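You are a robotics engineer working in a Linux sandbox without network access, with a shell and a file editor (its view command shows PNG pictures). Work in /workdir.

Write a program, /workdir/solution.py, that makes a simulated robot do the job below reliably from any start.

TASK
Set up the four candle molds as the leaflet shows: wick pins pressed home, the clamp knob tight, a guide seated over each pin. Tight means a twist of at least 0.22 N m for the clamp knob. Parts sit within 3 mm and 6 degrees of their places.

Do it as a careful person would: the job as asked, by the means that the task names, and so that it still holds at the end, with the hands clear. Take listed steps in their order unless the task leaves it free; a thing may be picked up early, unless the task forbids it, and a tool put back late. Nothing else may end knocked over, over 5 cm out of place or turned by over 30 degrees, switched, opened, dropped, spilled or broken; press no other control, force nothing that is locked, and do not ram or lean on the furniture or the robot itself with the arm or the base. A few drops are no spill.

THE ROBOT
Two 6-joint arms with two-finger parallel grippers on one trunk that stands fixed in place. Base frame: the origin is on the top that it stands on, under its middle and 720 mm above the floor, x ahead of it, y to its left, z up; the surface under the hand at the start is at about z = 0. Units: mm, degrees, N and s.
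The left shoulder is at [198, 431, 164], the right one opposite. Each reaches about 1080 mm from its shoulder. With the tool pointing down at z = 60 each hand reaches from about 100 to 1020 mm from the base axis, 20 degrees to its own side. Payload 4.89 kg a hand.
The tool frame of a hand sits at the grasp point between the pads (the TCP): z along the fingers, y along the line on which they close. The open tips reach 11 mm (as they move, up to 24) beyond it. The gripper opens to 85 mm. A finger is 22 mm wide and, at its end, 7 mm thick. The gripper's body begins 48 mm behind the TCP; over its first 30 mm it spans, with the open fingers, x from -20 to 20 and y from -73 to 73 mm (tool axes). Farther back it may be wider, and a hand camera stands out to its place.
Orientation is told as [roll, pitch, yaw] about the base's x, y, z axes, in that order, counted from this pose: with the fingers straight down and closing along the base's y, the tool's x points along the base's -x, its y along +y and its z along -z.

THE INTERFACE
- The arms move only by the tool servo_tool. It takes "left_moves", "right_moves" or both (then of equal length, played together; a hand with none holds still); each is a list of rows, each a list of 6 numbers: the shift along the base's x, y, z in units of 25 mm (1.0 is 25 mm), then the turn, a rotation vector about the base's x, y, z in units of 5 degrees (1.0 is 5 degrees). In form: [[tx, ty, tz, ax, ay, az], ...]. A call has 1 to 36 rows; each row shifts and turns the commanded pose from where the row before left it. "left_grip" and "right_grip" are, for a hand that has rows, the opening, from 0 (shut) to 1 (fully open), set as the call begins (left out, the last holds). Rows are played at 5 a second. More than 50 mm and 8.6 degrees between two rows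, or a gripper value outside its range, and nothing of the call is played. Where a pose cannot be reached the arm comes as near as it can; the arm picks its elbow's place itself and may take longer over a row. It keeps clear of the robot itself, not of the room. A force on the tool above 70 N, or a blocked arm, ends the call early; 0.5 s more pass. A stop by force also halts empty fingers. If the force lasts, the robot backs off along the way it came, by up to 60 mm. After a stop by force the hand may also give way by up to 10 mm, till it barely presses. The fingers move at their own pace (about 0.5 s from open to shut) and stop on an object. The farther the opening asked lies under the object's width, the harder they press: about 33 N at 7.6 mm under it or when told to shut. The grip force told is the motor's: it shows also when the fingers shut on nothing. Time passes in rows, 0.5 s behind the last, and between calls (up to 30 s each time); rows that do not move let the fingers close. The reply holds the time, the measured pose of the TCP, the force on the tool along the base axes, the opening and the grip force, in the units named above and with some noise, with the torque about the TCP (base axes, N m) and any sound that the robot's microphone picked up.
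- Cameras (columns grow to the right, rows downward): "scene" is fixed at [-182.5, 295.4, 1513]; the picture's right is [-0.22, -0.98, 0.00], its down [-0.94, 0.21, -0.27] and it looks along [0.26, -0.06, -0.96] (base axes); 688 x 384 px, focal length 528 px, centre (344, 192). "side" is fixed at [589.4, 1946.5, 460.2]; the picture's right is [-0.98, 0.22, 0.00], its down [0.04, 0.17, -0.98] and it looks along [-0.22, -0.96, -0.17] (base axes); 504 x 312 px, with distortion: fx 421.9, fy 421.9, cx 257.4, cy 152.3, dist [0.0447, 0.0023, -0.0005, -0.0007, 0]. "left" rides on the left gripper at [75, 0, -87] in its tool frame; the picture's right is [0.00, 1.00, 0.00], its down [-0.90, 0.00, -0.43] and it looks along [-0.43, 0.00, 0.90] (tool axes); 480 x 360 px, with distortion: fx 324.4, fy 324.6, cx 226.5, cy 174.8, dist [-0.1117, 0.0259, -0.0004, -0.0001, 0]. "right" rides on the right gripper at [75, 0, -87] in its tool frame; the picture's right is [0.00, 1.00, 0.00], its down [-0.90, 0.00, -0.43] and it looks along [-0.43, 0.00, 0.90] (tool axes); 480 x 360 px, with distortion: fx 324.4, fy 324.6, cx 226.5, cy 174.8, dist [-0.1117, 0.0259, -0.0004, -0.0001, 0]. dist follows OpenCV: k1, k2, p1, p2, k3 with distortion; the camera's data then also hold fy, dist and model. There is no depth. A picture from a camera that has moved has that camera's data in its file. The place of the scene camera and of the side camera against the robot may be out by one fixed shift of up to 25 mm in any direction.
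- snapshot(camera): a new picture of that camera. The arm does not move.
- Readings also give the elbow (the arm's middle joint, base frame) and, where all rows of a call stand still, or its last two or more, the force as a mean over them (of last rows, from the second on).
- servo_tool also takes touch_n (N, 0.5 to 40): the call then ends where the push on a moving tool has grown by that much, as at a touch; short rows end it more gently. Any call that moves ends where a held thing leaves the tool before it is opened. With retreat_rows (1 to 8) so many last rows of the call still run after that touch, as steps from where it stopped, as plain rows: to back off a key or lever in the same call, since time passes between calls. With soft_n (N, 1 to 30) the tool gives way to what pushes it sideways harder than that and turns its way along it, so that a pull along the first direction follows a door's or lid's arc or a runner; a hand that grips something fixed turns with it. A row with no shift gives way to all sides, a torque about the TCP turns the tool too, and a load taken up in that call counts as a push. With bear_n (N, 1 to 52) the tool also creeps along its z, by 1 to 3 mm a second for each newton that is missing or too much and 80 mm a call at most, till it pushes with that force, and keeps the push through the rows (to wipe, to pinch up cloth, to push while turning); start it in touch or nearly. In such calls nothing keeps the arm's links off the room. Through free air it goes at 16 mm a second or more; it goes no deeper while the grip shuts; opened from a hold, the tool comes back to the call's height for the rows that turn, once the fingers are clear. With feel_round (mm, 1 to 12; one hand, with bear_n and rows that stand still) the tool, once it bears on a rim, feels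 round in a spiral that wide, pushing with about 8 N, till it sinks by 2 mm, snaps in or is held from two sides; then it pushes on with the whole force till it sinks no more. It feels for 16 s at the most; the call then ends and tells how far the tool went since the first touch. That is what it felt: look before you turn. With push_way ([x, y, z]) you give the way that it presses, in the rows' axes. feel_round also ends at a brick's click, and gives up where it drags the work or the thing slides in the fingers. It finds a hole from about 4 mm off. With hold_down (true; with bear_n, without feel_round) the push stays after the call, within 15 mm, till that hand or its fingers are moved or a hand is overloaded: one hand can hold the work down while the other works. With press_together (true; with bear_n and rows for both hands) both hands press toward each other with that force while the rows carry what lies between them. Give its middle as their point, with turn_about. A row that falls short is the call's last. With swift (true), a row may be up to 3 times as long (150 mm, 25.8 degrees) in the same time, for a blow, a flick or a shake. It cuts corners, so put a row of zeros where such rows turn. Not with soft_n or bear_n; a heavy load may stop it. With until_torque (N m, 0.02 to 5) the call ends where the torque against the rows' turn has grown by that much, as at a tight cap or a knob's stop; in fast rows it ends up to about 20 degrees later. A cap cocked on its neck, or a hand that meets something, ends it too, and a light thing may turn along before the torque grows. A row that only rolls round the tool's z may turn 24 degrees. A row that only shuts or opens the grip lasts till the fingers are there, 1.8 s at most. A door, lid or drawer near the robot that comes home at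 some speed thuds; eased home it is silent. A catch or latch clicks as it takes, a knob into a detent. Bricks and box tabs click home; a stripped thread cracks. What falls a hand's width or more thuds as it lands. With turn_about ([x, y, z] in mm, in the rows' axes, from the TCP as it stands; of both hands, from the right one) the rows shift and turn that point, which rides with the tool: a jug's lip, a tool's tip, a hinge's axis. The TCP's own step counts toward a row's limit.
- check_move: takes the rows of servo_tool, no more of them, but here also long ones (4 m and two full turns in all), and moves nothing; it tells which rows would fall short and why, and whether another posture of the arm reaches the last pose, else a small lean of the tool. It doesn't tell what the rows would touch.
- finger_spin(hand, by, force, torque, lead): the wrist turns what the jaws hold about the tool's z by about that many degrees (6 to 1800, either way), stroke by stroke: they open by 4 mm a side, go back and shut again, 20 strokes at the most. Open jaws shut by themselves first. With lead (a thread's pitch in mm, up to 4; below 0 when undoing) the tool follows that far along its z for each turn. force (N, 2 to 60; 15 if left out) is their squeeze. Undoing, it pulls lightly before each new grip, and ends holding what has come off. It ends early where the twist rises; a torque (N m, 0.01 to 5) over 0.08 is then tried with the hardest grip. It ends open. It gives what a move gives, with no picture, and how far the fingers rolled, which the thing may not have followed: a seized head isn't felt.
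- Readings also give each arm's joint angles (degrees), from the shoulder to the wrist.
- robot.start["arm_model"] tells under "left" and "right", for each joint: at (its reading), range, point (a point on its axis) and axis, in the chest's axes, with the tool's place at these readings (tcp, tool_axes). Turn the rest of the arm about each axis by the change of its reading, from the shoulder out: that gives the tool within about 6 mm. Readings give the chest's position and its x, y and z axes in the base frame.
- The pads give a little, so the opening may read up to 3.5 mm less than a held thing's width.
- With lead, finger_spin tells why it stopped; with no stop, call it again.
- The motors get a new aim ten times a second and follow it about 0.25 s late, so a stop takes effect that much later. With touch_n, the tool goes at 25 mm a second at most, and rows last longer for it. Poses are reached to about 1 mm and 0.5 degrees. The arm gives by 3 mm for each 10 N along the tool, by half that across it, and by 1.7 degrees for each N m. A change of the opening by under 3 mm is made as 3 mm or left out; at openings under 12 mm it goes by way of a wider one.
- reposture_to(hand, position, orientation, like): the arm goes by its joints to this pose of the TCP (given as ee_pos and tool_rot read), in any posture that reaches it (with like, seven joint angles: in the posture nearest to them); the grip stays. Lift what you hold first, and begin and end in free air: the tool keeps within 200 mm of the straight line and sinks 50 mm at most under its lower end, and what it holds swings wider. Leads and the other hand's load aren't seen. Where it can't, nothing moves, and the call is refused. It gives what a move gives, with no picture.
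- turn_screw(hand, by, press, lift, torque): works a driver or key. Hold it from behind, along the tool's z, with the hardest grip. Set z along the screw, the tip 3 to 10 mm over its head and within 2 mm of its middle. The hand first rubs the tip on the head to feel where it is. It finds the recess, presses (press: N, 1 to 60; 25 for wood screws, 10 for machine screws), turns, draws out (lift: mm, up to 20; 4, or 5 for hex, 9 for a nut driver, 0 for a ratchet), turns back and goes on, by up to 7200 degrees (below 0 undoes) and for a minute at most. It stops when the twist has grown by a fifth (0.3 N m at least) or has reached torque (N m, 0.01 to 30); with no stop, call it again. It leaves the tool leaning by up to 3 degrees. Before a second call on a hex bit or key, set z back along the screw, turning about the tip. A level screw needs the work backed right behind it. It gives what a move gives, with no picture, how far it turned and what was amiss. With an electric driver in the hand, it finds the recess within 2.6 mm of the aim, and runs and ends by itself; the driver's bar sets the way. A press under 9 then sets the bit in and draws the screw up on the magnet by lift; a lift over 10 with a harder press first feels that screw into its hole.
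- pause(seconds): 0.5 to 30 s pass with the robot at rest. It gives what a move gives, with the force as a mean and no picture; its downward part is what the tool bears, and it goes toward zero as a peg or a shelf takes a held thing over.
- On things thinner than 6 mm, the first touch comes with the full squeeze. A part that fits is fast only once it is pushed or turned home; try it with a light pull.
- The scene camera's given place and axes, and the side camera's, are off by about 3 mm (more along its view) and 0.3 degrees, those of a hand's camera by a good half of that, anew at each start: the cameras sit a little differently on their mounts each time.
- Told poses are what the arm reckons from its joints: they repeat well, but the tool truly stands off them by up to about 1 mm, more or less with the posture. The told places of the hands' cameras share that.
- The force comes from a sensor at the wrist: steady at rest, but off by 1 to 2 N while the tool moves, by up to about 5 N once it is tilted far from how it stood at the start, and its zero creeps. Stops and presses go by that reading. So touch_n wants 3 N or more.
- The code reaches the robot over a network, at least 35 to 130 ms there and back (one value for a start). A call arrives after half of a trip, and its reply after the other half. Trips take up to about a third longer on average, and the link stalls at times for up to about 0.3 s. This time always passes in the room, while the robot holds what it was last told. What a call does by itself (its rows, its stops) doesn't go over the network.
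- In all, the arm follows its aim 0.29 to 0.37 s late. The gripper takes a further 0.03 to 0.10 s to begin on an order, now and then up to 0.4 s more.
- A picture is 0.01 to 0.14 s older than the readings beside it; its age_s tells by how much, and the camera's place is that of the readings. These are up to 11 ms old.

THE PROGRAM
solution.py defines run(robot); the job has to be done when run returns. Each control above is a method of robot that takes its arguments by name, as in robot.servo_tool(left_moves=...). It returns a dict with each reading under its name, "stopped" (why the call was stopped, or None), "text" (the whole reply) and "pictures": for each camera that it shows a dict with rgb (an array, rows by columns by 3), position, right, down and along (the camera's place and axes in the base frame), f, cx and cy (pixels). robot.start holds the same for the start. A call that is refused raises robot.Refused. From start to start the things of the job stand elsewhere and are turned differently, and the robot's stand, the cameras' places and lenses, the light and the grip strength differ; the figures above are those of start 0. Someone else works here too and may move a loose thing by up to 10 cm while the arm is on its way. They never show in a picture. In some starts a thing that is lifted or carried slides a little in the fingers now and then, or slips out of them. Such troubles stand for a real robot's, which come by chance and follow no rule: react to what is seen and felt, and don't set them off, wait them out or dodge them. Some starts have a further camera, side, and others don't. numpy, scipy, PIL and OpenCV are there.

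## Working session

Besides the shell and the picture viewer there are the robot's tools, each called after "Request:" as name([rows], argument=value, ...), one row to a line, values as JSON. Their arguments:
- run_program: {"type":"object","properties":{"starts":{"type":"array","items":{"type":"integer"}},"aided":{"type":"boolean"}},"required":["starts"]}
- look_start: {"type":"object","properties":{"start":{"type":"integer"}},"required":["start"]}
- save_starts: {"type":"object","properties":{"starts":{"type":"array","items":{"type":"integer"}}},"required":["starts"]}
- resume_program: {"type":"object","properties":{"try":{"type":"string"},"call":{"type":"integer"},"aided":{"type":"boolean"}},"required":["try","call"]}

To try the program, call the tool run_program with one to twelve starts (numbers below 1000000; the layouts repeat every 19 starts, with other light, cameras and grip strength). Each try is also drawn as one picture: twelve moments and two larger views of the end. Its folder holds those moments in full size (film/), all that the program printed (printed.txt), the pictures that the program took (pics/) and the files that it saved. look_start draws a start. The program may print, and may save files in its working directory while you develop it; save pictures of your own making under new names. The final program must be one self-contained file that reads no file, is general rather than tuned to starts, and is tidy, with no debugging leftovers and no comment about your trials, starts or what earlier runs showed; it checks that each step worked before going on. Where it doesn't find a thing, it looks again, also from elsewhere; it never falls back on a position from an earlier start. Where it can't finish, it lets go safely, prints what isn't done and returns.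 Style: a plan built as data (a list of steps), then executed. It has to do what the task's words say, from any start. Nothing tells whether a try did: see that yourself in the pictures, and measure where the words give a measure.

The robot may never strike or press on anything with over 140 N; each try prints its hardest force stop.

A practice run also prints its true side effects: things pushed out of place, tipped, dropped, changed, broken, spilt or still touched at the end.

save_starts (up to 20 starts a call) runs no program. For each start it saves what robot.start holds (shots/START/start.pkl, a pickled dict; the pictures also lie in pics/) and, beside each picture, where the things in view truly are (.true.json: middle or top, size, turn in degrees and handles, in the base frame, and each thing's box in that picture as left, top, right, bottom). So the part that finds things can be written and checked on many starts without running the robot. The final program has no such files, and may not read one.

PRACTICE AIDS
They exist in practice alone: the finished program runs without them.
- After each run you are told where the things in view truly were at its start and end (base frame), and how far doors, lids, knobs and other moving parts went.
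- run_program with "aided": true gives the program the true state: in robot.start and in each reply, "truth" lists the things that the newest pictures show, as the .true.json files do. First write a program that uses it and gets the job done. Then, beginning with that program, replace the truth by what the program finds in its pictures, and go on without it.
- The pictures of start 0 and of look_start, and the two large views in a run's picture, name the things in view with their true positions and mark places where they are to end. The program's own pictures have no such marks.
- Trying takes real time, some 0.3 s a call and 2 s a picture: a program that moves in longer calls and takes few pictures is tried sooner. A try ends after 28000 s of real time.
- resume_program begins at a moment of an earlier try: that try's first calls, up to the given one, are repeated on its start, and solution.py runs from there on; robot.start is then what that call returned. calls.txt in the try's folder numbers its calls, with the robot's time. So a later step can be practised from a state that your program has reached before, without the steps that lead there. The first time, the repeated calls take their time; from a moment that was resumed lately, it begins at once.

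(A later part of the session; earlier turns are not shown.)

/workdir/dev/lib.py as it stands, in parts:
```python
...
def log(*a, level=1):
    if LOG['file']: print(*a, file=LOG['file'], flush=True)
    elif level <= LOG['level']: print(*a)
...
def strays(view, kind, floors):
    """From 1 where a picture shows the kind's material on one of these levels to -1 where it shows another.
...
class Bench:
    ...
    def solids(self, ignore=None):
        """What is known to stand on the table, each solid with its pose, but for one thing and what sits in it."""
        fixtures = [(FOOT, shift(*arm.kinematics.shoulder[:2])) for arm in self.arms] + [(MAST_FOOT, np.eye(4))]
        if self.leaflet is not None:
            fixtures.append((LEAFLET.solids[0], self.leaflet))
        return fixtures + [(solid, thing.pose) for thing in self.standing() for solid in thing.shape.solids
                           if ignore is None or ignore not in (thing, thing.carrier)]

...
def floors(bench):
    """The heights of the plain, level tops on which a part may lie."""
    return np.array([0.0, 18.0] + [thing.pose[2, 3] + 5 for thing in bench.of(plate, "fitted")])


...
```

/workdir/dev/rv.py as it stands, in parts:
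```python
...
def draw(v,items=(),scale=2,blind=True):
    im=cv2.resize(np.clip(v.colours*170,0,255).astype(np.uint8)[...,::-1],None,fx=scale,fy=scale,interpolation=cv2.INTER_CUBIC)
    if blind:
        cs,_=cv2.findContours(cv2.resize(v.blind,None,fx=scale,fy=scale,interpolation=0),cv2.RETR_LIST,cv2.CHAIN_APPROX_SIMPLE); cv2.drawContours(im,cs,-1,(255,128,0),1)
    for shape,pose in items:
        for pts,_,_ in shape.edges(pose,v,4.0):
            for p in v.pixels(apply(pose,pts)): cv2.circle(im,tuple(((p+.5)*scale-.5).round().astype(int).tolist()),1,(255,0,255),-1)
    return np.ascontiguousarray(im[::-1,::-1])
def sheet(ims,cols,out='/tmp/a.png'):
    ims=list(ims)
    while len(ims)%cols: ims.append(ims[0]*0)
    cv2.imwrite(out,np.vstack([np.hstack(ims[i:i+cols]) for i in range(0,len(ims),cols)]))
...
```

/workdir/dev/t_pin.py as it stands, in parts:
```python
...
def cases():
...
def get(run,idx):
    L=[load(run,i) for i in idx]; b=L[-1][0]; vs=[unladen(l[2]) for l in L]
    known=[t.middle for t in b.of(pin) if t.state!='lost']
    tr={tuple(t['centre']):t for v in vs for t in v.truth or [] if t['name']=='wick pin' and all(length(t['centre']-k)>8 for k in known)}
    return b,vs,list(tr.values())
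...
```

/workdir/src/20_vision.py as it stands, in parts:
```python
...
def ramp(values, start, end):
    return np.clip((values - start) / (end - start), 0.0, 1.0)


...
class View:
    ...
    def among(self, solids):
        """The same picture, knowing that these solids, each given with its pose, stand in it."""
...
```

```bash
cd /workdir; cat src/70_handling.py
```

```text
# ---------------------------------------------------------------------------
# Choosing how to take a part and where to put it; taking it and putting it down.
# ---------------------------------------------------------------------------

TOUCH = 6.0                 # N
WIDE, NARROW = 24.0, 11.0   # by how much the open fingers exceed a part's width
MOST_SLANT = 73.0


def step_back(kind, hold, grip):
    """The move along the tool that brings the tips well clear of a part that sits so in the fingers."""
    return shift(z=apply(grip, kind.shape.corners)[:, 2].min() - tip_depth(hold.width) - 28)


@dataclass
class Choice:
    arm: Arm
    thing: Thing
    hold: Hold
    grasp: np.ndarray       # the tool's pose in the part's frame
    up: np.ndarray          # the part's own direction that is to point up when it is put down
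    opening: float

    @property
    def pose(self):
        return self.thing.pose @ self.grasp

    @property
    def hover(self):
        return self.pose @ step_back(self.thing.kind, self.hold, inverse(self.grasp))

    def room(self, bench):
        """The room that the hand has to spare as it closes, and on its way in."""
        closed = bench.space(self.arm, self.hold.width, [self.thing]).room(self.pose, near=True)
        if closed < 0:
            return closed
        way_in = along(straight(self.hover, self.pose), 15, 5)
        return bench.space(self.arm, self.opening, [self.thing]).room(way_in, near=True)


def slants(grasps, ups):
    """How awkward grasps are while these directions point up; one with the camera underneath counts for more."""
    camera, closing, fingers = np.degrees(np.arcsin(np.einsum("nij,ni->jn", grasps[:, :3, :3], ups).clip(-1, 1)))
    return (90 + fingers) * np.where(camera < -8, 1.3, 1.0) + abs(closing)


def raised(kind, hold, grasp, ups):
    """The grasp with the tips kept above the part's underside, whichever of these directions points up."""
    for up in ups:
        lack = (kind.shape.corners @ up).min() + 2 - (apply(grasp, hold.tips) @ up).min()
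        way = up - grasp[:3, 1] * (up @ grasp[:3, 1])
        grasp = shift(*max(lack, 0.0) * way / (way @ up)) @ grasp
    return grasp


def grips(thing, holds, tilt):
    """Groups of (hold, grasp, up) by which a part can be taken as it lies and be put down at a tilt; those with
    the steepest tool first."""
    groups, now = collections.defaultdict(list), thing.pose[2, :3]
    for index, hold in enumerate(holds):
        backs = -hold.grasps[:, :3, 2]
        sides = backs * (1, 1, 0) / (length(backs[:, :2])[:, None] + 1e-9)
        ups = np.sin(np.radians(tilt)) * sides + np.cos(np.radians(tilt)) * UP
        ups = np.outer(np.sign(backs[:, 2]), UP) if thing.kind is pin and tilt == 0 else ups
        ups[length(ups) < 0.99] = np.nan
        worst = np.maximum(slants(hold.grasps, np.tile(now, (len(ups), 1))), slants(hold.grasps, ups))
        for slant, grasp, up in zip(*(values[worst < MOST_SLANT] for values in (worst, hold.grasps, ups))):
            groups[round(slant / 10), index].append((grasp, up))
    for (_, index), group in sorted(groups.items()):
        hold = holds[index]
        clear = [(raised(thing.kind, hold, grasp, (now, up)), grasp, up) for grasp, up in group]
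        yield [(hold, new, up) for new, old, up in clear if length(place_of(new) - place_of(old)) < 12.5]


def choices(bench, arm, thing, holds, tilt):
    """Ways for this arm to take a part with room for the hand, the best few of each group."""
    for group in grips(thing, holds, tilt):
        ranked = []
        for hold, grasp, up in group:
            for extra in () if bench.shuns(thing.pose @ grasp) else (WIDE, NARROW):
                choice = Choice(arm, thing, hold, grasp, up, min(FULL_OPENING, hold.width + extra))
                room = choice.room(bench)
                if room >= 0:
                    ranked.append((twist_cost(arm, choice.pose) - min(room, 12) - extra, choice))
                    break
        yield from (choice for _, choice in sorted(ranked, key=lambda entry: entry[0])[:3])


def seize(arm, choice):
    """Notes that the fingers hold the part, which they have brought to their middle."""
    thing = choice.thing
    arm.held, arm.hold, arm.grip, arm.snapped = thing, choice.hold, inverse(arm.pose) @ thing.pose, False
    arm.grip[1, 3] = inverse(choice.grasp)[1, 3]
    up = choice.up
    if thing.kind is pin and up[2] < 0:
        arm.grip, up = arm.grip @ END_OVER_END, UP
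    if thing.kind is pin and choice.hold is not pin.holds[0]:
        up = -arm.grip[2, :3] * (1, 1, 0) / length(arm.grip[2, :2])
    arm.attitude, arm.source = thing.kind.resting(up), arm.pose
    thing.put("held", thing.pose)


def lift(arm, choice):
    """Raises the part between the fingers out of whatever it sits in."""
    rise = 45 if choice.thing.carrier else 20
    seize(arm, choice)
    arm.follow([straight(arm.aim, shift(z=rise) @ arm.aim)])


def grasps(bench, thing, holds, most, tilt=0):
    """The ways to take a part that an arm can get to and away from, each with the bench and the arm as they would
    then be."""
    for arm in nearest_arms(bench, thing.middle):
        for choice in itertools.islice(choices(bench, arm, thing, holds, tilt), most):
            laden, hand, part = bench.imagined(arm, thing)
            try:
                laden.go(hand, choice.hover, choice.opening, [choice.pose])
            except NoWay:
                continue
            hand.play([choice.pose], choice.hold.width)
            lift(hand, replace(choice, thing=part))
            if laden.space(hand, other_at=laden.other(hand).aim).open_exits(hand.aim, 1):
                yield choice, laden, hand


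def placing(bench, arm, seat, rise, period, facing=None, attitude=np.eye(4)):
    """A tool pose that puts the held part on a seat, turned by any multiple of a period, and that the arm can
    come down to from rise above it; if possible, with the tool's yaw near facing. None if there is none."""
    ranked, tool = [], attitude @ inverse(arm.grip)
    for angle in range(0, 360, period or 15):
        if not period and facing is not None:
            angle += facing - yaw_of(seat @ tool @ TOOL_DOWN)
        pose = seat @ turn(z=angle) @ tool
        if np.isfinite(arm.kinematics.postures(pose)).all() and not bench.shuns(pose):
            aside = 0 if facing is None else abs(wrap(yaw_of(pose @ TOOL_DOWN) - facing))
            ranked.append((twist_cost(arm, pose) + aside / 8, pose))
    space = bench.space(arm, arm.hold.width + NARROW + 2)
    clear = (pose for _, pose in sorted(ranked, key=lambda entry: entry[0])
             if space.room(along(straight(shift(z=2) @ pose, shift(z=rise) @ pose), 15, 5), near=True) >= 0
             and can_leave(bench, arm, pose))
    return next((pose for pose in itertools.islice(clear, 3) if bench.can_go(arm, shift(z=rise) @ pose, [pose])), None)


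def laying(bench, arm, spot):
    """A tool pose that puts the held part down on a spot of the table, or None."""
    return placing(bench, arm, spot, 25, 0, attitude=arm.attitude)


def can_leave(bench, arm, pose):
    """Whether the hand could get away after letting go at a pose."""
    after, hand = bench.imagined(arm)
    hand.play([pose])
    thing = hand.held
    let_go(hand, "loose", pose @ hand.grip)
    return (after.space(hand, ignore=[thing]).passable(straight(shift(z=2) @ pose, hand.aim), near=True)
            and bool(after.space(hand).open_exits(hand.aim, 1)))


def free_spots(bench, thing):
    """Places on the table with room for a hand all round the part, those on its way to the base first."""
    blocks = bench.blocks([thing]) + MAST
    radius = length(thing.kind.spheres(np.eye(4))[:, :2]).max()
    spots = [shift(x, y) for x in range(150, 540, 15) for y in range(-480, 490, 15)]
    taken = [thing.pose, *bench.shunned]
    for spot in sorted(spots, key=lambda spot: apart(spot, thing.pose) + 0.5 * apart(spot, bench.base.pose)):
        if (min(apart(spot, shift(*arm.kinematics.shoulder)) for arm in bench.arms) > 290
                and apart(spot, bench.base.pose) > 165 + radius and min(apart(spot, other) for other in taken) > 70
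                and gap_to_blocks(beads(place_of(spot), place_of(spot) + 100 * UP, radius, 5), blocks) > 32):
            taken.append(spot)
            yield spot


def close_on(bench, choice):
    """Closes the fingers on a part, looking at it from above and again when they are round it."""
    arm, thing, hold = choice.arm, choice.thing, choice.hold
    seen = thing.carrier or thing
    log("take", thing.kind.name, arm.name, desc(choice.pose @ TOOL_DOWN), thing.kind.holds.index(hold), choice.opening, choice.up.round(1), arm.reply["clock"])  #dev
    bench.go(arm, choice.hover, choice.opening, [choice.pose])
    if not sight(bench, seen, bench.look(arm), 8.0):
        raise loss(seen)
    if apart(arm.aim, choice.hover) > 25 or choice.room(bench) < -1.5:
        raise Trouble(f"the {thing.kind.name} has to be taken another way")
    arm.settle(choice.hover)
    try:
        if arm.feel_to(choice.pose, TOUCH):
            raise bench.mishap(choice.pose, f"the fingers met something beside the {thing.kind.name}")
        arm.settle(choice.pose)
        if not sight(bench, seen, bench.look(arm), 2.5):
            raise loss(seen)
        arm.settle(choice.pose)
        if thing.kind is pin and tilt_of(thing.pose) > 60:
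            arm.feel_to(shift(z=-4) @ arm.aim, 4.0, 1.0)
        arm.stay(3, hold.squeeze)
        log("  closed", arm.opening, arm.reply[arm.name + "_finger_force"], arm.force, desc(arm.pose @ TOOL_DOWN))  #dev
        if not max(hold.squeeze + 1.0, hold.width - 8.0) < arm.opening < hold.width + 2.5:
            raise loss(thing)
    except Trouble:
        arm.stay(3, choice.opening)
        arm.follow([straight(arm.aim, choice.hover)])
        raise


def take(bench, choice):
    close_on(bench, choice)
    lift(choice.arm, choice)


def check_grip(arm, view):
    """Corrects, from a picture, how the part sits in the fingers: a little aside, or else slid down."""
    kind = arm.held.kind
    if kind is pin:
        return
    shape, pose = kind.shapes[0], arm.pose @ arm.grip
    if kind is seal:
        shape = shape.moved(inverse(arm.grip) @ np.diag([1, min(1, (arm.opening + 1.5) / 54), 1, 1]) @ arm.grip)
    pads = arm.pose @ shift(z=tip_depth(arm.opening) - arm.hold.depth)
    twist = 2.0 * (kind.period > 0)
    firm = fit_shape(shape, pose, [view], (2, 1, 0, 0, 0, twist), (4, 2, 2), pads)
    slid = [fit_shape(shape, shift(z=-drop) @ pose, [view], (0.3, 1, 5, 0, 0, twist), (10, 6, 3, 2, 2),
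                      shift(z=-drop) @ pads) for drop in (0, 7, 14, 21)]
    fit = max([firm, *slid], key=lambda fit: fit.match + 0.2 * (fit is firm))
    log("  in hand" if fit is firm else "  in hand SLID", desc(inverse(pads) @ fit.pose @ inverse(pose) @ pads), round(firm.match, 2), [round(fit.match, 2) for fit in slid], arm.opening)  #dev
    if fit.good(0.42):
        arm.grip = inverse(arm.pose) @ fit.pose


def let_go(arm, state, pose, carrier=None, site=None):
    """Opens the fingers and draws the hand back."""
    thing, arm.held = arm.held, None
    thing.put(state, pose, carrier, site)
    arm.stay(3, arm.hold.width + NARROW + 2)
    arm.follow([straight(arm.aim, arm.aim @ step_back(thing.kind, arm.hold, arm.grip))])


def set_aside(bench, arm, spots=()):
    """Puts the held part on one of these spots, or else on any free one, or else back where it was.

    Unless it then stands on the table, it has to be found again.
    """
    spots = itertools.chain(spots, itertools.islice(free_spots(bench, arm.held), 15))
    goal = next((goal for goal in (laying(bench, arm, spot) for spot in spots) if goal is not None), None)
    if goal is None:
        goal = arm.source
        bench.shunned.append(goal)
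    log("set aside", desc(goal @ arm.grip), desc(goal @ TOOL_DOWN))  #dev
    bench.go(arm, shift(z=25) @ goal, then=[goal])
    arm.feel_to(shift(z=-5) @ goal, 4.0, 2.0)
    pose = arm.pose @ arm.grip
    log("  put at", desc(pose))  #dev
    if tilt_of(pose) < 5 and abs(pose[2, 3]) < 4 and arm.held.kind is not pin:
        let_go(arm, "loose", shift(*place_of(pose)[:2]) @ turn(z=yaw_of(pose)))
    else:
        let_go(arm, "lost", pose)


def removal(bench, thing, helps=lambda after, moved: True, righting=True):
    """A way to take a part and a spot to put it on, such that the bench would then be one that helps.

    Righting, a part on its side is stood up, and one that is upside down is laid on its side.
    """
    tilt = (0, thing.kind.on_side, 180)[max(0, round(tilt_of(thing.pose) / 90) - righting)]
    spots, refusals = list(itertools.islice(free_spots(bench, thing), 12)), collections.Counter()
    for choice, laden, hand in grasps(bench, thing, thing.kind.holds, 12, tilt):
        for index, spot in enumerate(spots):
            goal = laying(laden, hand, spot) if refusals[hand.name, index] < 3 else None
            refusals[hand.name, index] += 1
            if goal is not None:
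                after, moved = bench.imagined(thing)
                moved.put("loose", settled(thing.kind, goal @ hand.grip))
                if helps(after, moved):
                    return choice, spot
                refusals.update({(arm.name, index): 3 for arm in bench.arms})
    return None


def carry_out(bench, choice, spot=None):
    """Takes a part and, if a spot is given, puts it there."""
    take(bench, choice)
    if spot is not None:
        set_aside(bench, choice.arm, [spot])


@dataclass
class Errand:
    """Getting a part of a kind to a seat, to which it comes down from rise above.

    Each of its plans gives the first move toward that, as a choice and a spot, or None.
    """
    kind: Kind
    seat: np.ndarray
    rise: float
    facing: float = None

    def parts(self, bench):
        return sorted(bench.of(self.kind, "loose"), key=lambda thing: length((thing.middle - place_of(self.seat))[:2]))

    def goal(self, bench, arm):
        """The tool's pose on the seat, if this hand holds a part in such a way that it can get there."""
        if arm.held and arm.held.kind is self.kind and (arm.hold is self.kind.holds[0] or self.kind is pin):
            return placing(bench, arm, self.seat, self.rise, self.kind.period, self.facing)
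        return None

    def direct(self, bench, things=None):
        """Takes a part such that it can go straight to the seat; only a pin may be held at a slant for that."""
        things = things or self.parts(bench)
        options = [(thing, self.kind.holds[:1], 3) for thing in things if tilt_of(thing.pose) < 3]
        options += [(thing, self.kind.holds[1:], 12) for thing in things if self.kind is pin]
        for option in sorted(options, key=lambda option: option[0].carrier is not None):
            for choice, laden, hand in grasps(bench, *option):
                if self.goal(laden, hand) is not None:
                    return choice, None
        return None

    def relayed(self, bench, things=None):
        """Stands a part where it can be taken directly, or lays one that is upside down on its side."""
        def helps(after, moved):
            return tilt_of(moved.pose) > 45 or self.direct(after, [moved])

        things = [] if self.kind is pin else things or self.parts(bench)
        return next(filter(None, (removal(bench, thing, helps) for thing in things)), None)

    def shifted(self, bench):
        """Moves a fallen part, as it lies, to where one of those two will do."""
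        def helps(after, moved):
            return self.direct(after, [moved]) or self.relayed(after, [moved])

        fallen = [thing for thing in self.parts(bench) if tilt_of(thing.pose) > 45]
        return next(filter(None, (removal(bench, thing, helps, righting=False) for thing in fallen)), None)

    def next_move(self, bench):
        return self.direct(bench) or self.relayed(bench) or self.shifted(bench)

    def cleared(self, bench):
        """Moves one of the other things that are in the way."""
        def nearness(other):
            return min([apart(other.pose, self.seat) - 80]
                       + [length(other.middle - thing.middle) for thing in self.parts(bench)])

        others = sorted((thing for thing in bench.standing() if is_portable(thing) and thing.kind is not self.kind),
                        key=nearness)[:6]
        if not self.next_move(bench.without(*others)):
            return None
        for other in others[::-1]:
            fewer = [thing for thing in others if thing is not other]
            if fewer and self.next_move(bench.without(*fewer)):
                others = fewer
        moves = (removal(bench, other, lambda after, _: len(others) > 1 or self.next_move(after), righting=False)
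                 for other in others)
        return next(filter(None, moves), None)


def is_portable(thing):
    return thing.state == "loose" and thing.carrier is None and bool(thing.kind.holds)


def fetch(bench, errand):
    """Gets a part into a hand that can put it on the seat; returns that arm and the tool's pose there."""
    for _ in range(8):
        for arm in bench.arms:
            goal = errand.goal(bench, arm)
            if goal is not None:
                return arm, goal
            if arm.held:
                set_aside(bench, arm)
        if bench.lost():
            search(bench)
        move = errand.next_move(bench) or errand.cleared(bench)
        if move is None:
            break
        carry_out(bench, *move)
    raise Trouble(f"no {errand.kind.name} can be brought to its place")
```

```bash
cd /workdir; cat src/80_fitting.py src/90_plan.py; cat dev/devlog.py dev/inject.py
```

```text
# ---------------------------------------------------------------------------
# Fitting the parts. Heights are those of a part's underside over the table.
# ---------------------------------------------------------------------------

KNOB_TORQUE, THREAD_PITCH = 0.4, 1.25   # N m, mm
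KNOB_TRAVEL = 4.0                       # a tight knob has gone down the stud by more than this
HARDEST_PUSH = 50.0                     # N
SITES = tuple(range(len(POCKETS)))


def leave(bench, arm, seat, site):
    """Lets go of a part on its seat, and checks in a picture that it has stayed there."""
    thing = arm.held
    let_go(arm, "fitted", seat, bench.base, site)
    if not sight(bench, thing, bench.look(arm), 3.0):
        raise loss(thing)


def press_home(bench, arm, seat, site):
    """Pushes a pin with the palm till it has snapped in; one that is held at a slant is only left standing."""
    thing, by_palm = arm.held, arm.hold is pin.holds[0]
    if by_palm and not arm.snapped:
        arm.feel_to(shift(z=-25) @ arm.aim, HARDEST_PUSH, 1.5)
    log("  snapped", arm.snapped, desc(inverse(seat) @ arm.pose @ arm.grip))  #dev
    thing.fast = by_palm
    let_go(arm, "fitted", seat, bench.base, site)
    if not by_palm:
        bench.doubts.append(place_of(seat))
        thing.put("lost", seat)


def screw_down(bench, arm, seat, site):
    """Turns the knob till it has twice withstood the torque, and checks that it has gone down the stud."""
    thing, arm.held, tight = arm.held, None, 0
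    thing.put("fitted", seat_of(bench, knob, site) @ shift(z=-7), bench.base, site)
    for _ in range(7):
        arm.note(bench.robot.finger_spin(hand=arm.name, by=1080, force=20, torque=KNOB_TORQUE, lead=THREAD_PITCH))
        arm.aim = arm.pose
        log("  spun", arm.reply["fingers rolled"], arm.reply["strokes"], round(arm.pose[2, 3], 1), arm.reply["stopped"], arm.reply["clock"])  #dev
        tight += "torque" in (arm.reply["stopped"] or "")
        if tight == 2:
            break
    arm.follow([straight(arm.aim, shift(z=65) @ arm.aim)])
    view = bench.look(arm)
    fits = [fit_shape(KNOB, thing.pose @ turn(z=yaw), [view], (0.1, 0.1, 5, 0, 0, 10)) for yaw in (0, 20, 40)]
    fit = max(fits, key=lambda fit: fit.match)
    log("  knob", desc(inverse(bench.base.pose) @ fit.pose), fit.match)  #dev
    if not fit.good(0.5):
        raise loss(thing)
    thing.put("fitted", fit.pose, bench.base, site)
    thing.fast = tight == 2 and fit.pose[2, 3] < FITTINGS[knob].seat - KNOB_TRAVEL


@dataclass(frozen=True)
class Fitting:
    sites: tuple
    seat: float         # where it is lowered to
    entry: float        # where it meets what it has to go into or over
    approach: float     # where it is brought in and looked at
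    push: float         # N
    allowance: float    # how far above its seat it may come to a stop
    leeway: tuple       # the misfit within which one that is found there counts as being on its seat
    finish: callable


FITTINGS = {seal: Fitting(SITES, 12, 18, 36, 8, 3.5, (2.5, 2, 2.5, 1), leave),
            pin: Fitting(SITES, 16, 35, 60, 35, 2.0, (5, 22, 8, 1), press_home),
            tube: Fitting(SITES, 26, 35, 160, 8, 3.5, (2.5, 2.5, 3, 1), leave),
            plate: Fitting((None,), 91, 124, 160, 6, 3.0, (2.5, 2.5, 2, 3), leave),
            knob: Fitting((None,), 120.5, 124, 160, 6, 1.8, (2.5, 11, 6, 31), screw_down),
            guide: Fitting(SITES, 93.5, 132, 160, 6, 3.0, (2.5, 2.5, 4, 5), leave)}
SLANTED_PIN_FITTING = replace(FITTINGS[pin], push=11, allowance=14)


def seat_of(bench, kind, site):
    """A part's pose when it is home; a guide lies square to the line from the stud."""
    if site is None:
        return bench.base.pose @ shift(z=FITTINGS[kind].seat)
    return bench.base.pose @ shift(*POCKETS[site], FITTINGS[kind].seat) @ turn(z=135 + 90 * site)


def lower(arm, seat):
    """Brings the held part down onto its seat, feeling for the way in where it catches; returns whether it did."""
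    def above():
        return arm.pose[2, 3] - goal[2, 3]

    kind, goal = arm.held.kind, seat @ inverse(arm.grip)
    fitting = FITTINGS[kind] if arm.hold is kind.holds[0] else SLANTED_PIN_FITTING
    over = shift(z=fitting.entry - fitting.seat + 4) @ goal
    if arm.pose[2, 3] > over[2, 3]:
        arm.settle(shift(z=above()) @ goal)
        if not arm.feel_to(over, TOUCH):
            arm.settle(over)
    for attempt in range(4):
        touched = arm.feel_to(shift(z=-above() - 4 - 0.35 * fitting.push) @ arm.aim, fitting.push, 1.5)
        log("  lowered", round(above(), 1), touched, (place_of(arm.pose) - place_of(goal))[:2].round(1), arm.force, arm.opening)  #dev
        if above() < fitting.allowance:
            return True
        if attempt == 1 and kind.period:
            arm.play([arm.aim @ turn(z=angle) for angle in (0, 1, 2, 1, 0, -1, -2, -1, 0, 0)], bear_n=5)
        else:
            arm.stay(10, bear_n=max(8, 1.3 * fitting.push), feel_round=4, push_way=[0, 0, -1])
        log("  felt", round(above(), 1), (place_of(arm.pose) - place_of(goal))[:2].round(1), arm.force, arm.reply["stopped"])  #dev
        arm.aim = arm.pose
        arm.settle(shift(z=1 + 0.3 * max(0.0, arm.force[2])) @ arm.pose)
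    arm.follow([straight(arm.aim, shift(z=fitting.approach - fitting.seat - above()) @ arm.aim)])
    return False


def bring_home(bench, arm, site):
    """Lowers the held part and finishes its fitting; one that does not go home is put down to be taken anew."""
    kind = arm.held.kind
    seat = aligned(seat_of(bench, kind, site), arm.pose @ arm.grip, kind.period)
    bench.reviewed = False
    if not lower(arm, seat):
        bench.doubts.append(place_of(seat))
        if kind is not pin:
            set_aside(bench, arm)
        raise Trouble(f"the {kind.name} does not go home")
    FITTINGS[kind].finish(bench, arm, seat, site)


def is_fitted(bench, kind, site):
    return bench.fitted(kind, site) is not None


def fit_part(bench, kind, site):
    """Fetches a part and puts it on its seat, with the camera on the outer side."""
    facing = None if site is None else yaw_of(bench.base.pose) + 225 + 90 * site
    errand = Errand(kind, seat_of(bench, kind, site), FITTINGS[kind].approach - FITTINGS[kind].seat, facing)
    arm, goal = fetch(bench, errand)
    bench.go(arm, shift(z=errand.rise) @ goal, then=[goal])
    view = bench.look(arm)
    check_grip(arm, view)
    if not sight(bench, bench.base, unladen(view), 4.0):
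        raise loss(bench.base)
    bring_home(bench, arm, site)


def is_fast(bench, kind, site):
    return is_fitted(bench, kind, site) and bench.fitted(kind, site).fast


def fasten(bench, kind, site):
    """Takes hold again of a pin or the knob that stands at its place but is not home, and finishes its fitting."""
    thing = bench.fitted(kind, site)
    if kind is pin:
        thing.put("fitted", shift(z=FITTINGS[pin].entry - FITTINGS[pin].seat) @ seat_of(bench, pin, site), bench.base, site)
    for choice, *_ in grasps(bench, thing, kind.holds[:1], 3):
        close_on(bench, choice)
        seize(choice.arm, choice)
        return bring_home(bench, choice.arm, site)
    raise Trouble(f"no hand can get at the {kind.name}")


def is_reviewed(bench):
    return bench.reviewed


def review(bench):
    """Looks at the finished molds from all round."""
    examine(bench, bench.base.middle)
    bench.reviewed = True
# ---------------------------------------------------------------------------
# The plan. The first step that is not done is always the one worked on, so
# whatever is lost or undone on the way is taken up again.
# ---------------------------------------------------------------------------

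@dataclass(frozen=True)
class Step:
    title: str
    is_done: callable
    action: callable
    arguments: tuple = ()
    tries: int = 6


def fitting_steps(kind, verb, fastening=None):
    """The steps for all parts of a kind: each is put in its place and, if need be, made fast."""
    for site in FITTINGS[kind].sites:
        name = f"the {kind.name}" if site is None else f"{kind.name} {site + 1}"
        yield Step(f"{verb} {name}", is_fitted, fit_part, (kind, site))
        if fastening:
            yield Step(f"{fastening} {name}", is_fast, fasten, (kind, site), tries=3)


PLAN = [
    Step("look over the table", is_surveyed, survey, tries=2),
    Step("find the mold base", has_base, search, tries=2),
    Step("check the right camera", is_calibrated, calibrate, (1,)),
    Step("check the left camera", is_calibrated, calibrate, (0,)),
    Step("find what is lost", all_found, search, tries=2),
    Step("clear the mold base", is_base_clear, clear_base),
    Step("draw the mold base clear of the shoulders", has_room, draw_base_out, tries=3),
    *fitting_steps(seal, "seat"),
    *fitting_steps(pin, "insert", "press home"),
    *fitting_steps(tube, "stand"),
    *fitting_steps(plate, "lay on"),
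    *fitting_steps(knob, "put on", "tighten"),
    *fitting_steps(guide, "seat"),
    Step("look the molds over", is_reviewed, review, tries=2),
]


def open_steps(bench):
    return [step for step in PLAN if not step.is_done(bench, *step.arguments)]


def clear_hands(bench):
    """Puts down whatever is still held, and takes both hands away."""
    for arm in bench.arms:
        try:
            if arm.held:
                set_aside(bench, arm)
            bench.park(arm)
        except (Trouble, bench.robot.Refused) as trouble:
            print(f"The {arm.name} hand is not clear: {trouble}")


def run(robot):
    bench, failures = Bench(robot), collections.Counter()
    start_log(bench)  #dev
    while (steps := open_steps(bench)) and failures[steps[0]] < steps[0].tries:
        step = steps[0]
        log("==", step.title, clock(bench))  #dev
        try:
            step.action(bench, *step.arguments)
            if not step.is_done(bench, *step.arguments):
                raise Trouble("not done yet")
        except (Trouble, robot.Refused) as trouble:
            failures[step] += 1
            print(f"{step.title}: {trouble}")
    clear_hands(bench)
    print("Not done: " + "; ".join(step.title for step in steps) if steps else "The four molds are set up.")
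import pickle, time, sys, warnings
warnings.filterwarnings('ignore', message='Gimbal')
np.set_printoptions(suppress=True, precision=2)
LOG = dict(file=None, n=0, t0=time.time(), level=1)
def desc(p):
    r = Rotation.from_matrix(p[:3, :3]).as_euler('xyz', degrees=True)
    return '(%.1f %.1f %.1f | %.1f %.1f %.1f)' % (*p[:3, 3], *r)
def log(*a, level=1):
    if LOG['file']: print(*a, file=LOG['file'], flush=True)
    elif level <= LOG['level']: print(*a)
def clock(bench): return '%.0f real %.0f cpu %.0f' % (max(a.reply['clock'] for a in bench.arms), time.time() - LOG['t0'], time.process_time())
def start_log(bench):
    if 'offline' in vars(type(bench.robot)): return
    LOG['file'] = open('log.txt', 'w'); LOG['t0'] = time.time()
    import builtins
    globals()['print'] = lambda *a, **k: builtins.print(*a, **k) if 'file' in k else (builtins.print(*a), builtins.print('!!', *a, file=LOG['file'], flush=True))
def snap(bench):
    ix = {id(t): i for i, t in enumerate(bench.things)}
    return dict(things=[(t.kind.name, t.state, ix.get(id(t.carrier)), t.relative, t.site) for t in bench.things], leaflet=bench.leaflet, span=bench.span,
                arms=[dict(pose=a.pose, opening=a.opening, tint=a.tint, mount=a.mount, grip=a.grip, held=ix.get(id(a.held)),
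                           hold=a.hold and {k: v for k, v in a.hold.__dict__.items() if k != 'grasps'}, calibrated=a.calibrated) for a in bench.arms])
def keep(bench, arm, view, picture):
    if 'offline' in vars(type(bench.robot)): return
    LOG['n'] += 1
    pic = dict(picture); pic['rgb'] = cv2.imencode('.png', picture['rgb'])[1]
    pickle.dump(dict(picture=pic, arm=arm.name, state=snap(bench), truth=LOG.get('truth')), open('v%03d.pkl' % LOG['n'], 'wb'))
    log('  [v%03d %s]' % (LOG['n'], arm.name))
def truth_near(kind, pose):
    m = kind.middle(pose); c = [t for t in LOG.get('truth') or [] if t['name'] == kind.name]
    if not c: return ''
    t = min(c, key=lambda t: length(t['centre'] - m))
    return 'TRUE off %s tilt %s' % ((t['centre'] - m).round(0), t['tilt'])
# dev only: lets things go on purpose, to practise the recovery
_play, _lift, _run = Arm.play, lift, run
INJ = dict(at=None, n=0, rnd=None)
CHANCE = {seal: 0.1, pin: 0.22, tube: 0.1, plate: 0.3, knob: 0.35, guide: 0.1}
def lift(arm, choice):
    if type(arm) is Arm:
        INJ['at'] = None
        if INJ['n'] < 4 and INJ['rnd'].uniform() < CHANCE[choice.thing.kind]:
            INJ['at'] = int(INJ['rnd'].integers(4, 40))
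    _lift(arm, choice)
def play(self, poses, opening=None, **options):
    poses = list(poses)
    if self.held and INJ['at'] is not None and opening is None and set(options) <= {'touch_n'} and options.get('touch_n', 10) == 10:
        k = INJ['at']
        if k >= len(poses):
            INJ['at'] -= len(poses)
        else:
            INJ['at'] = None; INJ['n'] += 1
            stopped = k and _play(self, poses[:k], **options)
            if stopped: return stopped
            log('   INJECT', self.held.kind.name, desc(self.pose @ self.grip))
            _play(self, (poses[k:] + poses[-1:] * 3)[:3], self.opening + 7)
            return _play(self, [self.aim] * 3, self.hold.squeeze)
    return _play(self, poses, opening, **options)
Arm.play = play
def run(robot):
    INJ['rnd'] = np.random.default_rng(int(robot.start['pictures']['scene']['rgb'][::7, ::7].sum()))
    _run(robot)
```

```bash
cd /workdir; cat dev/t_pin.py; cat /tmp/o.py; cat dev/rv.py; cat dev/ed.py; cat dev/lg.sh
```

```text
from rv import *
import re
lib.LOG['level']=0
def cases():
    for run in sorted(r.split('/')[-2] for r in glob.glob('../runs/0[23]*_start*/log.txt')):
        if run<'029': continue
        t=open(f'../runs/{run}/log.txt').read().splitlines()
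        for i,l in enumerate(t):
            if l.startswith('  examine'):
                idx=[]
                for m in t[i+1:]:
                    if m.startswith('  [v'): idx.append(int(m.split()[0][2:]))
                    else: break
                place=np.array([float(x) for x in re.findall(r'-?\d+',l)])
                st=pickle.load(open(f'../runs/{run}/v{idx[-1]:03d}.pkl','rb'))['state'] if idx else None
                if st and any(x[0]=='wick pin' and x[1]=='lost' for x in st['things']): yield run,idx,place
def get(run,idx):
    L=[load(run,i) for i in idx]; b=L[-1][0]; vs=[unladen(l[2]) for l in L]
    known=[t.middle for t in b.of(pin) if t.state!='lost']
    tr={tuple(t['centre']):t for v in vs for t in v.truth or [] if t['name']=='wick pin' and all(length(t['centre']-k)>8 for k in known)}
    return b,vs,list(tr.values())
if __name__=='__main__':
    for n,(run,idx,place) in enumerate(cases()):
        if len(sys.argv)>1 and str(n) not in sys.argv[1:]: continue
        b,vs,tr=get(run,idx); out=[]; lib.log=lambda *a,**k:out.append(a); t0=time.process_time()
        pose=locate(b,pin,vs,place)
        print(n,run,idx,place[:2],'true',[(t['centre'],t['tilt'],t['yaw']) for t in tr],'\n    ->',None if pose is None else (pin.middle(pose).round(1),round(tilt_of(pose),1),round(np.degrees(np.arctan2(pose[1,2],pose[0,2])),1)),[o[2:] for o in out if 'backed' in o[0]],[o[4:7] for o in out if 'fit' in o[0]][:2],'%.1fs'%(time.process_time()-t0),flush=True)
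        if len(sys.argv)==2: sheet([draw(v,[] if pose is None else [(PIN,pose)]) for v in vs],2)
import sys; sys.path.insert(0,'/workdir/dev')
from t_pin import *
TRUE={'19a':((215,147,79),32),'19':((241,164,79),0),'24':((299.7,-54.5,62.5),0),'25':((219,50,29),100),'30':((318,-319,11),100),'31':((245,141,19),90)}
neg=[]
for n,(run,idx,place) in enumerate(cases()):
    if n%2!=int(sys.argv[1]): continue
    b,vs,tr=get(run,idx); out=[]; lib.log=lambda *a,**k:out.append(a)
    vs=[v.among(b.solids()) for v in vs]; ims=[strays(v,pin,floors(b)) for v in vs]
    P=backed_poses(pin,vs,ims,place); sc=out[0][3][0] if out else 0
    T=TRUE['19a' if n==0 else run[-2:]]; near=np.abs(T[0][:2]-place[:2]).max()<130
    if near or (P and length(pin.middle(P[0])-T[0])<20):
        f=P and fit_freely(pin,P[0],vs)
        print(n,run[-2:],len(vs),'d%.0f'%length(T[0][:2]-place[:2]),sc,P and ((pin.middle(P[0])-T[0]).round(1),round(tilt_of(P[0]),1)),'| edge',P and ((pin.middle(f.pose)-T[0]).round(1),round(tilt_of(f.pose),1),round(f.match,2)))
    elif P: neg.append((n,len(vs),float(sc),pin.middle(P[0]).round().tolist(),bool(is_possible(pin,P[0],b.standing()) and is_free(b,pin,P[0]))))
print([x[:4] for x in neg if x[4]]); print([x[2] for x in neg if not x[4]])
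# saved views of a run
import sys; sys.path.insert(0,'/workdir/dev')
from off import *
import glob
class Snap(Rb):
    offline=True
    def snapshot(s,camera): return {'pictures':{camera:s.picture}}
def load(run,i):
    d=pickle.load(open(f'/workdir/runs/{run}/v{i:03d}.pkl','rb')); n=int(run.split('start')[1])
    pic=dict(d['picture']); pic['rgb']=cv2.imdecode(pic['rgb'],1)
    r=Snap(n); r.picture=pic; b=Bench(r); st=d['state']; restore(b,st)
    for a,s in zip(b.arms,st['arms']):
        a.pose=a.aim=s['pose']; a.opening=s['opening']; a.tint=s['tint']; a.mount=s['mount']; a.grip=s['grip']; a.calibrated=s['calibrated']
        a.held=None if s['held'] is None else b.things[s['held']]
        if a.held: a.hold=min(a.held.kind.holds,key=lambda h:sum(getattr(h,k)!=v for k,v in s['hold'].items() if hasattr(h,k)))
    arm=b.arms[d['arm']=='right']; v=b.look(arm); v.rgb=pic['rgb']; v.truth=d.get('truth')
    return b,arm,v
def views(run,idx): return [load(run,i)[2] for i in idx]
def draw(v,items=(),scale=2,blind=True):
    im=cv2.resize(np.clip(v.colours*170,0,255).astype(np.uint8)[...,::-1],None,fx=scale,fy=scale,interpolation=cv2.INTER_CUBIC)
    if blind:
        cs,_=cv2.findContours(cv2.resize(v.blind,None,fx=scale,fy=scale,interpolation=0),cv2.RETR_LIST,cv2.CHAIN_APPROX_SIMPLE); cv2.drawContours(im,cs,-1,(255,128,0),1)
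    for shape,pose in items:
        for pts,_,_ in shape.edges(pose,v,4.0):
            for p in v.pixels(apply(pose,pts)): cv2.circle(im,tuple(((p+.5)*scale-.5).round().astype(int).tolist()),1,(255,0,255),-1)
    return np.ascontiguousarray(im[::-1,::-1])
def sheet(ims,cols,out='/tmp/a.png'):
    ims=list(ims)
    while len(ims)%cols: ims.append(ims[0]*0)
    cv2.imwrite(out,np.vstack([np.hstack(ims[i:i+cols]) for i in range(0,len(ims),cols)]))
def ortho(vs,z=0,xs=(-100,820),ys=(-1000,1000),pitch=3):
    P=plane(shift(z=z),np.arange(xs[1],xs[0],-pitch),np.arange(ys[1],ys[0],-pitch)); tot=np.zeros(P.shape,np.float32); w=np.zeros(P.shape[:2],np.float32)
    for v in vs:
        loc=v.local(P); px=v.lens(loc); k=v.sees(P)*((np.maximum(v.eye[2]-z,0)/length(loc))**10+.002)
        tot+=k[...,None]*v.read(v.colours,px); w+=k
    return np.clip(tot/(w[...,None]+1e-9)*170,0,255).astype(np.uint8)[...,::-1].copy()
def sub(f,a,b,n=1):
    p='/workdir/src/'+f; s=open(p).read(); assert s.count(a)>=1,(f,a); assert n!=1 or s.count(a)==1,(f,a,s.count(a)); open(p,'w').write(s.replace(a,b))
def between(f,a,b,new):
    p='/workdir/src/'+f; s=open(p).read(); i=s.index(a); j=s.index(b,i) if b else len(s); open(p,'w').write(s[:i]+new+s[j:])
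#!/bin/bash
# lg.sh rundir [from-regex] [lines]
grep -av "as much as\|force on the tool\|^   sighting\|^   ends\|^left_\|^right_\|^chest\|^clock\|^stopped\|^$" /workdir/runs/$1/log.txt | cut -c1-210 | awk '/^  \[v/{printf "%s",$1; next}{print}' | awk -v r="${2:-.}" -v n="${3:-1000}" '!on && $0~r{on=1} on && c++<n'
```

```bash
cd /workdir/dev; cat > /tmp/c.py <<'E'
import sys; sys.path.insert(0,'/workdir/dev')
from t_pin import *
C=list(cases())
for n,c in enumerate(C): print(n,c[0],c[1],c[2])
E
OMP_NUM_THREADS=1 python3 /tmp/c.py | awk '{printf "%s; ",$0} END{print ""}' | sed 's/029_start//g' | cut -c1-5000
```

```text
0 19 [212, 213, 214, 215] [240. 163. 193.]; 1 19 [219, 220, 221, 222] [240. 163.  16.]; 2 19 [225, 226, 227, 228] [472. 134.   0.]; 3 19 [230, 231, 232] [133. 193.   0.]; 4 19 [233, 234, 235, 236] [375. 191.   0.]; 5 24 [65, 66, 67, 68] [303. -52. 218.]; 6 24 [71, 72, 73, 74] [520.  97.   0.]; 7 24 [77, 78, 79, 80] [524.  75.   6.]; 8 24 [83, 84, 85, 86] [433. 180.   0.]; 9 24 [87, 88, 89, 90] [ 484. -120.    0.]; 10 24 [92, 93] [31. 80.  0.]; 11 24 [95, 96, 97, 98] [365. 243.   0.]; 12 24 [104, 105, 106, 107] [565. -16.   0.]; 13 24 [109, 110, 111, 112] [235. 123.  18.]; 14 24 [115, 116] [ 625. -408.    0.]; 15 24 [122, 123, 124, 125] [524.  75.   6.]; 16 24 [128, 129, 130, 131] [431. 181.   0.]; 17 24 [132, 133, 134, 135] [ 483. -118.    0.]; 18 24 [138, 139, 140, 141] [363. 225.   0.]; 19 24 [142, 143, 144] [532. 358.   0.]; 20 24 [150, 151, 152, 153] [563. -16.   0.]; 21 24 [156, 157, 158, 159] [558. 414.   0.]; 22 24 [161, 162] [ 624. -408.    0.]; 23 25 [40, 41, 42, 43] [212.  -2. 217.]; 24 25 [44, 45, 46, 47] [212.  -2. 217.]; 25 25 [50, 51, 52, 53] [226.  51.   0.]; 26 25 [55, 56, 57, 58] [573. -62.   0.]; 27 25 [60, 61, 62, 63] [544.  88.   0.];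 28 25 [65, 66, 67, 68] [367. 136.   0.]; 29 25 [69, 70, 71, 72] [452. -21.   0.]; 30 25 [73, 74, 75, 76] [546. 173.   0.]; 31 25 [78, 79, 80, 81] [240. 111.  18.]; 32 25 [83, 84, 85, 86] [397.  21.   0.]; 33 25 [90, 91] [ 625. -410.    0.]; 34 25 [93, 94, 95, 96] [542.   0.   0.]; 35 25 [97, 98, 99, 100] [547. 229.   0.]; 36 25 [105, 106] [117. 542.   0.]; 37 30 [42, 43, 44, 45] [ 297. -224.  218.]; 38 30 [48, 49, 50, 51] [ 315. -293.    0.]; 39 30 [52, 53, 54, 55] [ 556. -268.    0.]; 40 30 [58, 59, 60, 61] [ 559. -377.    0.]; 41 30 [62, 63, 64, 65] [547. -47.   0.]; 42 30 [67, 68, 69, 70] [ 381. -442.    0.]; 43 30 [71, 72, 73, 74] [ 592. -437.    0.]; 44 30 [76, 77, 78] [ 330. -357.    0.]; 45 30 [80, 81, 82] [ -57. -312.    0.]; 46 30 [86, 87, 88, 89] [ 554. -214.    0.]; 47 30 [92, 93] [123. 504.   0.]; 48 30 [96, 97, 98] [613.  -5.   0.]; 49 30 [99, 100, 101] [505. 506.   0.]; 50 30 [103, 104, 105] [228. 506.   0.]; 51 30 [107, 108, 109, 110] [421. 504.   0.]; 52 30 [112, 113, 114, 115] [ 297. -224.  218.]; 53 30 [118, 119, 120, 121] [547. -44.   0.]; 54 30 [122, 123, 124] [ 321. -322.    0.]; 55 30 [125, 126, 127] [ 556. -264.    0.]; 56 30 [130, 131, 132, 133] [ 560. -393.    0.]; 57 30 [135, 136, 137, 138] [ 379. -442.    0.]; 58 30 [139, 140, 141, 142] [ 593. -438.    0.]; 59 30 [145, 146, 147] [ -57. -318.    0.]; 60 30 [152, 153, 154, 155] [447. 506.   0.]; 61 30 [157, 158] [123. 504.   0.]; 62 30 [161, 162, 163] [504. 507.   0.]; 63 30 [165, 166, 167] [230. 505.   0.]; 64 31 [51, 52, 53, 54] [231. 150. 218.]; 65 31 [58, 59, 60, 61] [413. 179.   0.]; 66 31 [62, 63] [ -2. 342.   0.]; 67 31 [66, 67, 68, 69] [362. 210.   0.]; 68 31 [72, 73, 74, 75] [239. 141.  19.]; 69 31 [78, 79, 80] [268. 322.   0.]; 70 31 [81, 82, 83, 84] [530. 196.   0.]; 71 31 [85, 86, 87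, 88] [411. 174.   0.]; 72 31 [92, 93, 94, 95] [362. 277.   0.]; 73 31 [96, 97, 98, 99] [561. -57.   0.]; 74 31 [105, 106, 107, 108] [ 382. -168.    0.]; 75 31 [109, 110, 111] [ 257. -323.    0.]; 76 31 [115, 116] [ 626. -411.    0.]; 77 31 [121, 122, 123, 124] [555.  -5.   0.]; 78 31 [125, 126, 127, 128] [239. 141.  19.]; 79 31 [131, 132, 133, 134] [412. 174.   0.]; 80 31 [138, 139, 140, 141] [360. 224.   0.]; 81 31 [142, 143, 144, 145] [560. -46.   0.]; 82 31 [147, 148, 149, 150] [534. 146.   0.]; 83 31 [151, 152, 153, 154] [549.  41.   0.]; 84 31 [159, 160, 161, 162] [ 382. -170.    0.]; 85 31 [166, 167] [ 625. -410.    0.]; 
```

```bash
cd /workdir/dev; cat > /tmp/v.py <<'E'
import sys; sys.path.insert(0,'/workdir/dev')
from t_pin import *
def thinness2(light):
    image, (y, x), strength = np.log(light + 0.2), np.mgrid[-16:17, -16:17], 0 * light
    for angle in np.radians(range(0, 180, 15)):
        lengthwise, across = x * np.cos(angle) + y * np.sin(angle), y * np.cos(angle) - x * np.sin(angle)
        window = np.exp(-0.5 * ((lengthwise / 6) ** 2 + (across / 2.3) ** 2))
        even, odd = window * np.cos(across * np.pi / 4), window * np.sin(across * np.pi / 4)
        even -= window * even.sum() / window.sum()
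        odd -= window * across * (odd * across).sum() / (window * across ** 2).sum()
        step = np.exp(-0.5 * ((lengthwise / 6) ** 2 + ((abs(across)-8) / 2) ** 2))*np.sign(across)
        step *= K*abs((odd*np.tanh(across)).sum()/(step*np.tanh(across)).sum())
        strength = np.maximum(strength, np.hypot(cv2.filter2D(image, -1, even), cv2.filter2D(image, -1, odd))-abs(cv2.filter2D(image,-1,step)))
    return strength / (cv2.dilate(strength, np.ones((7, 7), np.uint8)) + 4 * max(np.percentile(strength, 30), 0.05))
K=1.5
if __name__=='__main__':
  C=list(cases()); ims=[]
  for n,k in ((67,0),(73,0),(38,1),(49,0)):
    b,vs,tr=get(*C[n][:2]); v=vs[k].among(b.solids())
    light=cv2.GaussianBlur(v.colours,(0,0),0.7).mean(2)
    g=lambda a:np.repeat((np.clip(a,0,1)*255).astype(np.uint8)[::-1,::-1,None],3,2)
    s1=strays(v,pin,floors(b)); v.materials['wire']=ramp(thinness2(light),.15,.85); s2=strays(v,pin,floors(b))
    ims+=[draw(v,scale=1),g(s1/2+.5),g(s2/2+.5)]
  sheet(ims,3)
E
OMP_NUM_THREADS=1 python3 /tmp/v.py
```

```text
(no output)
```

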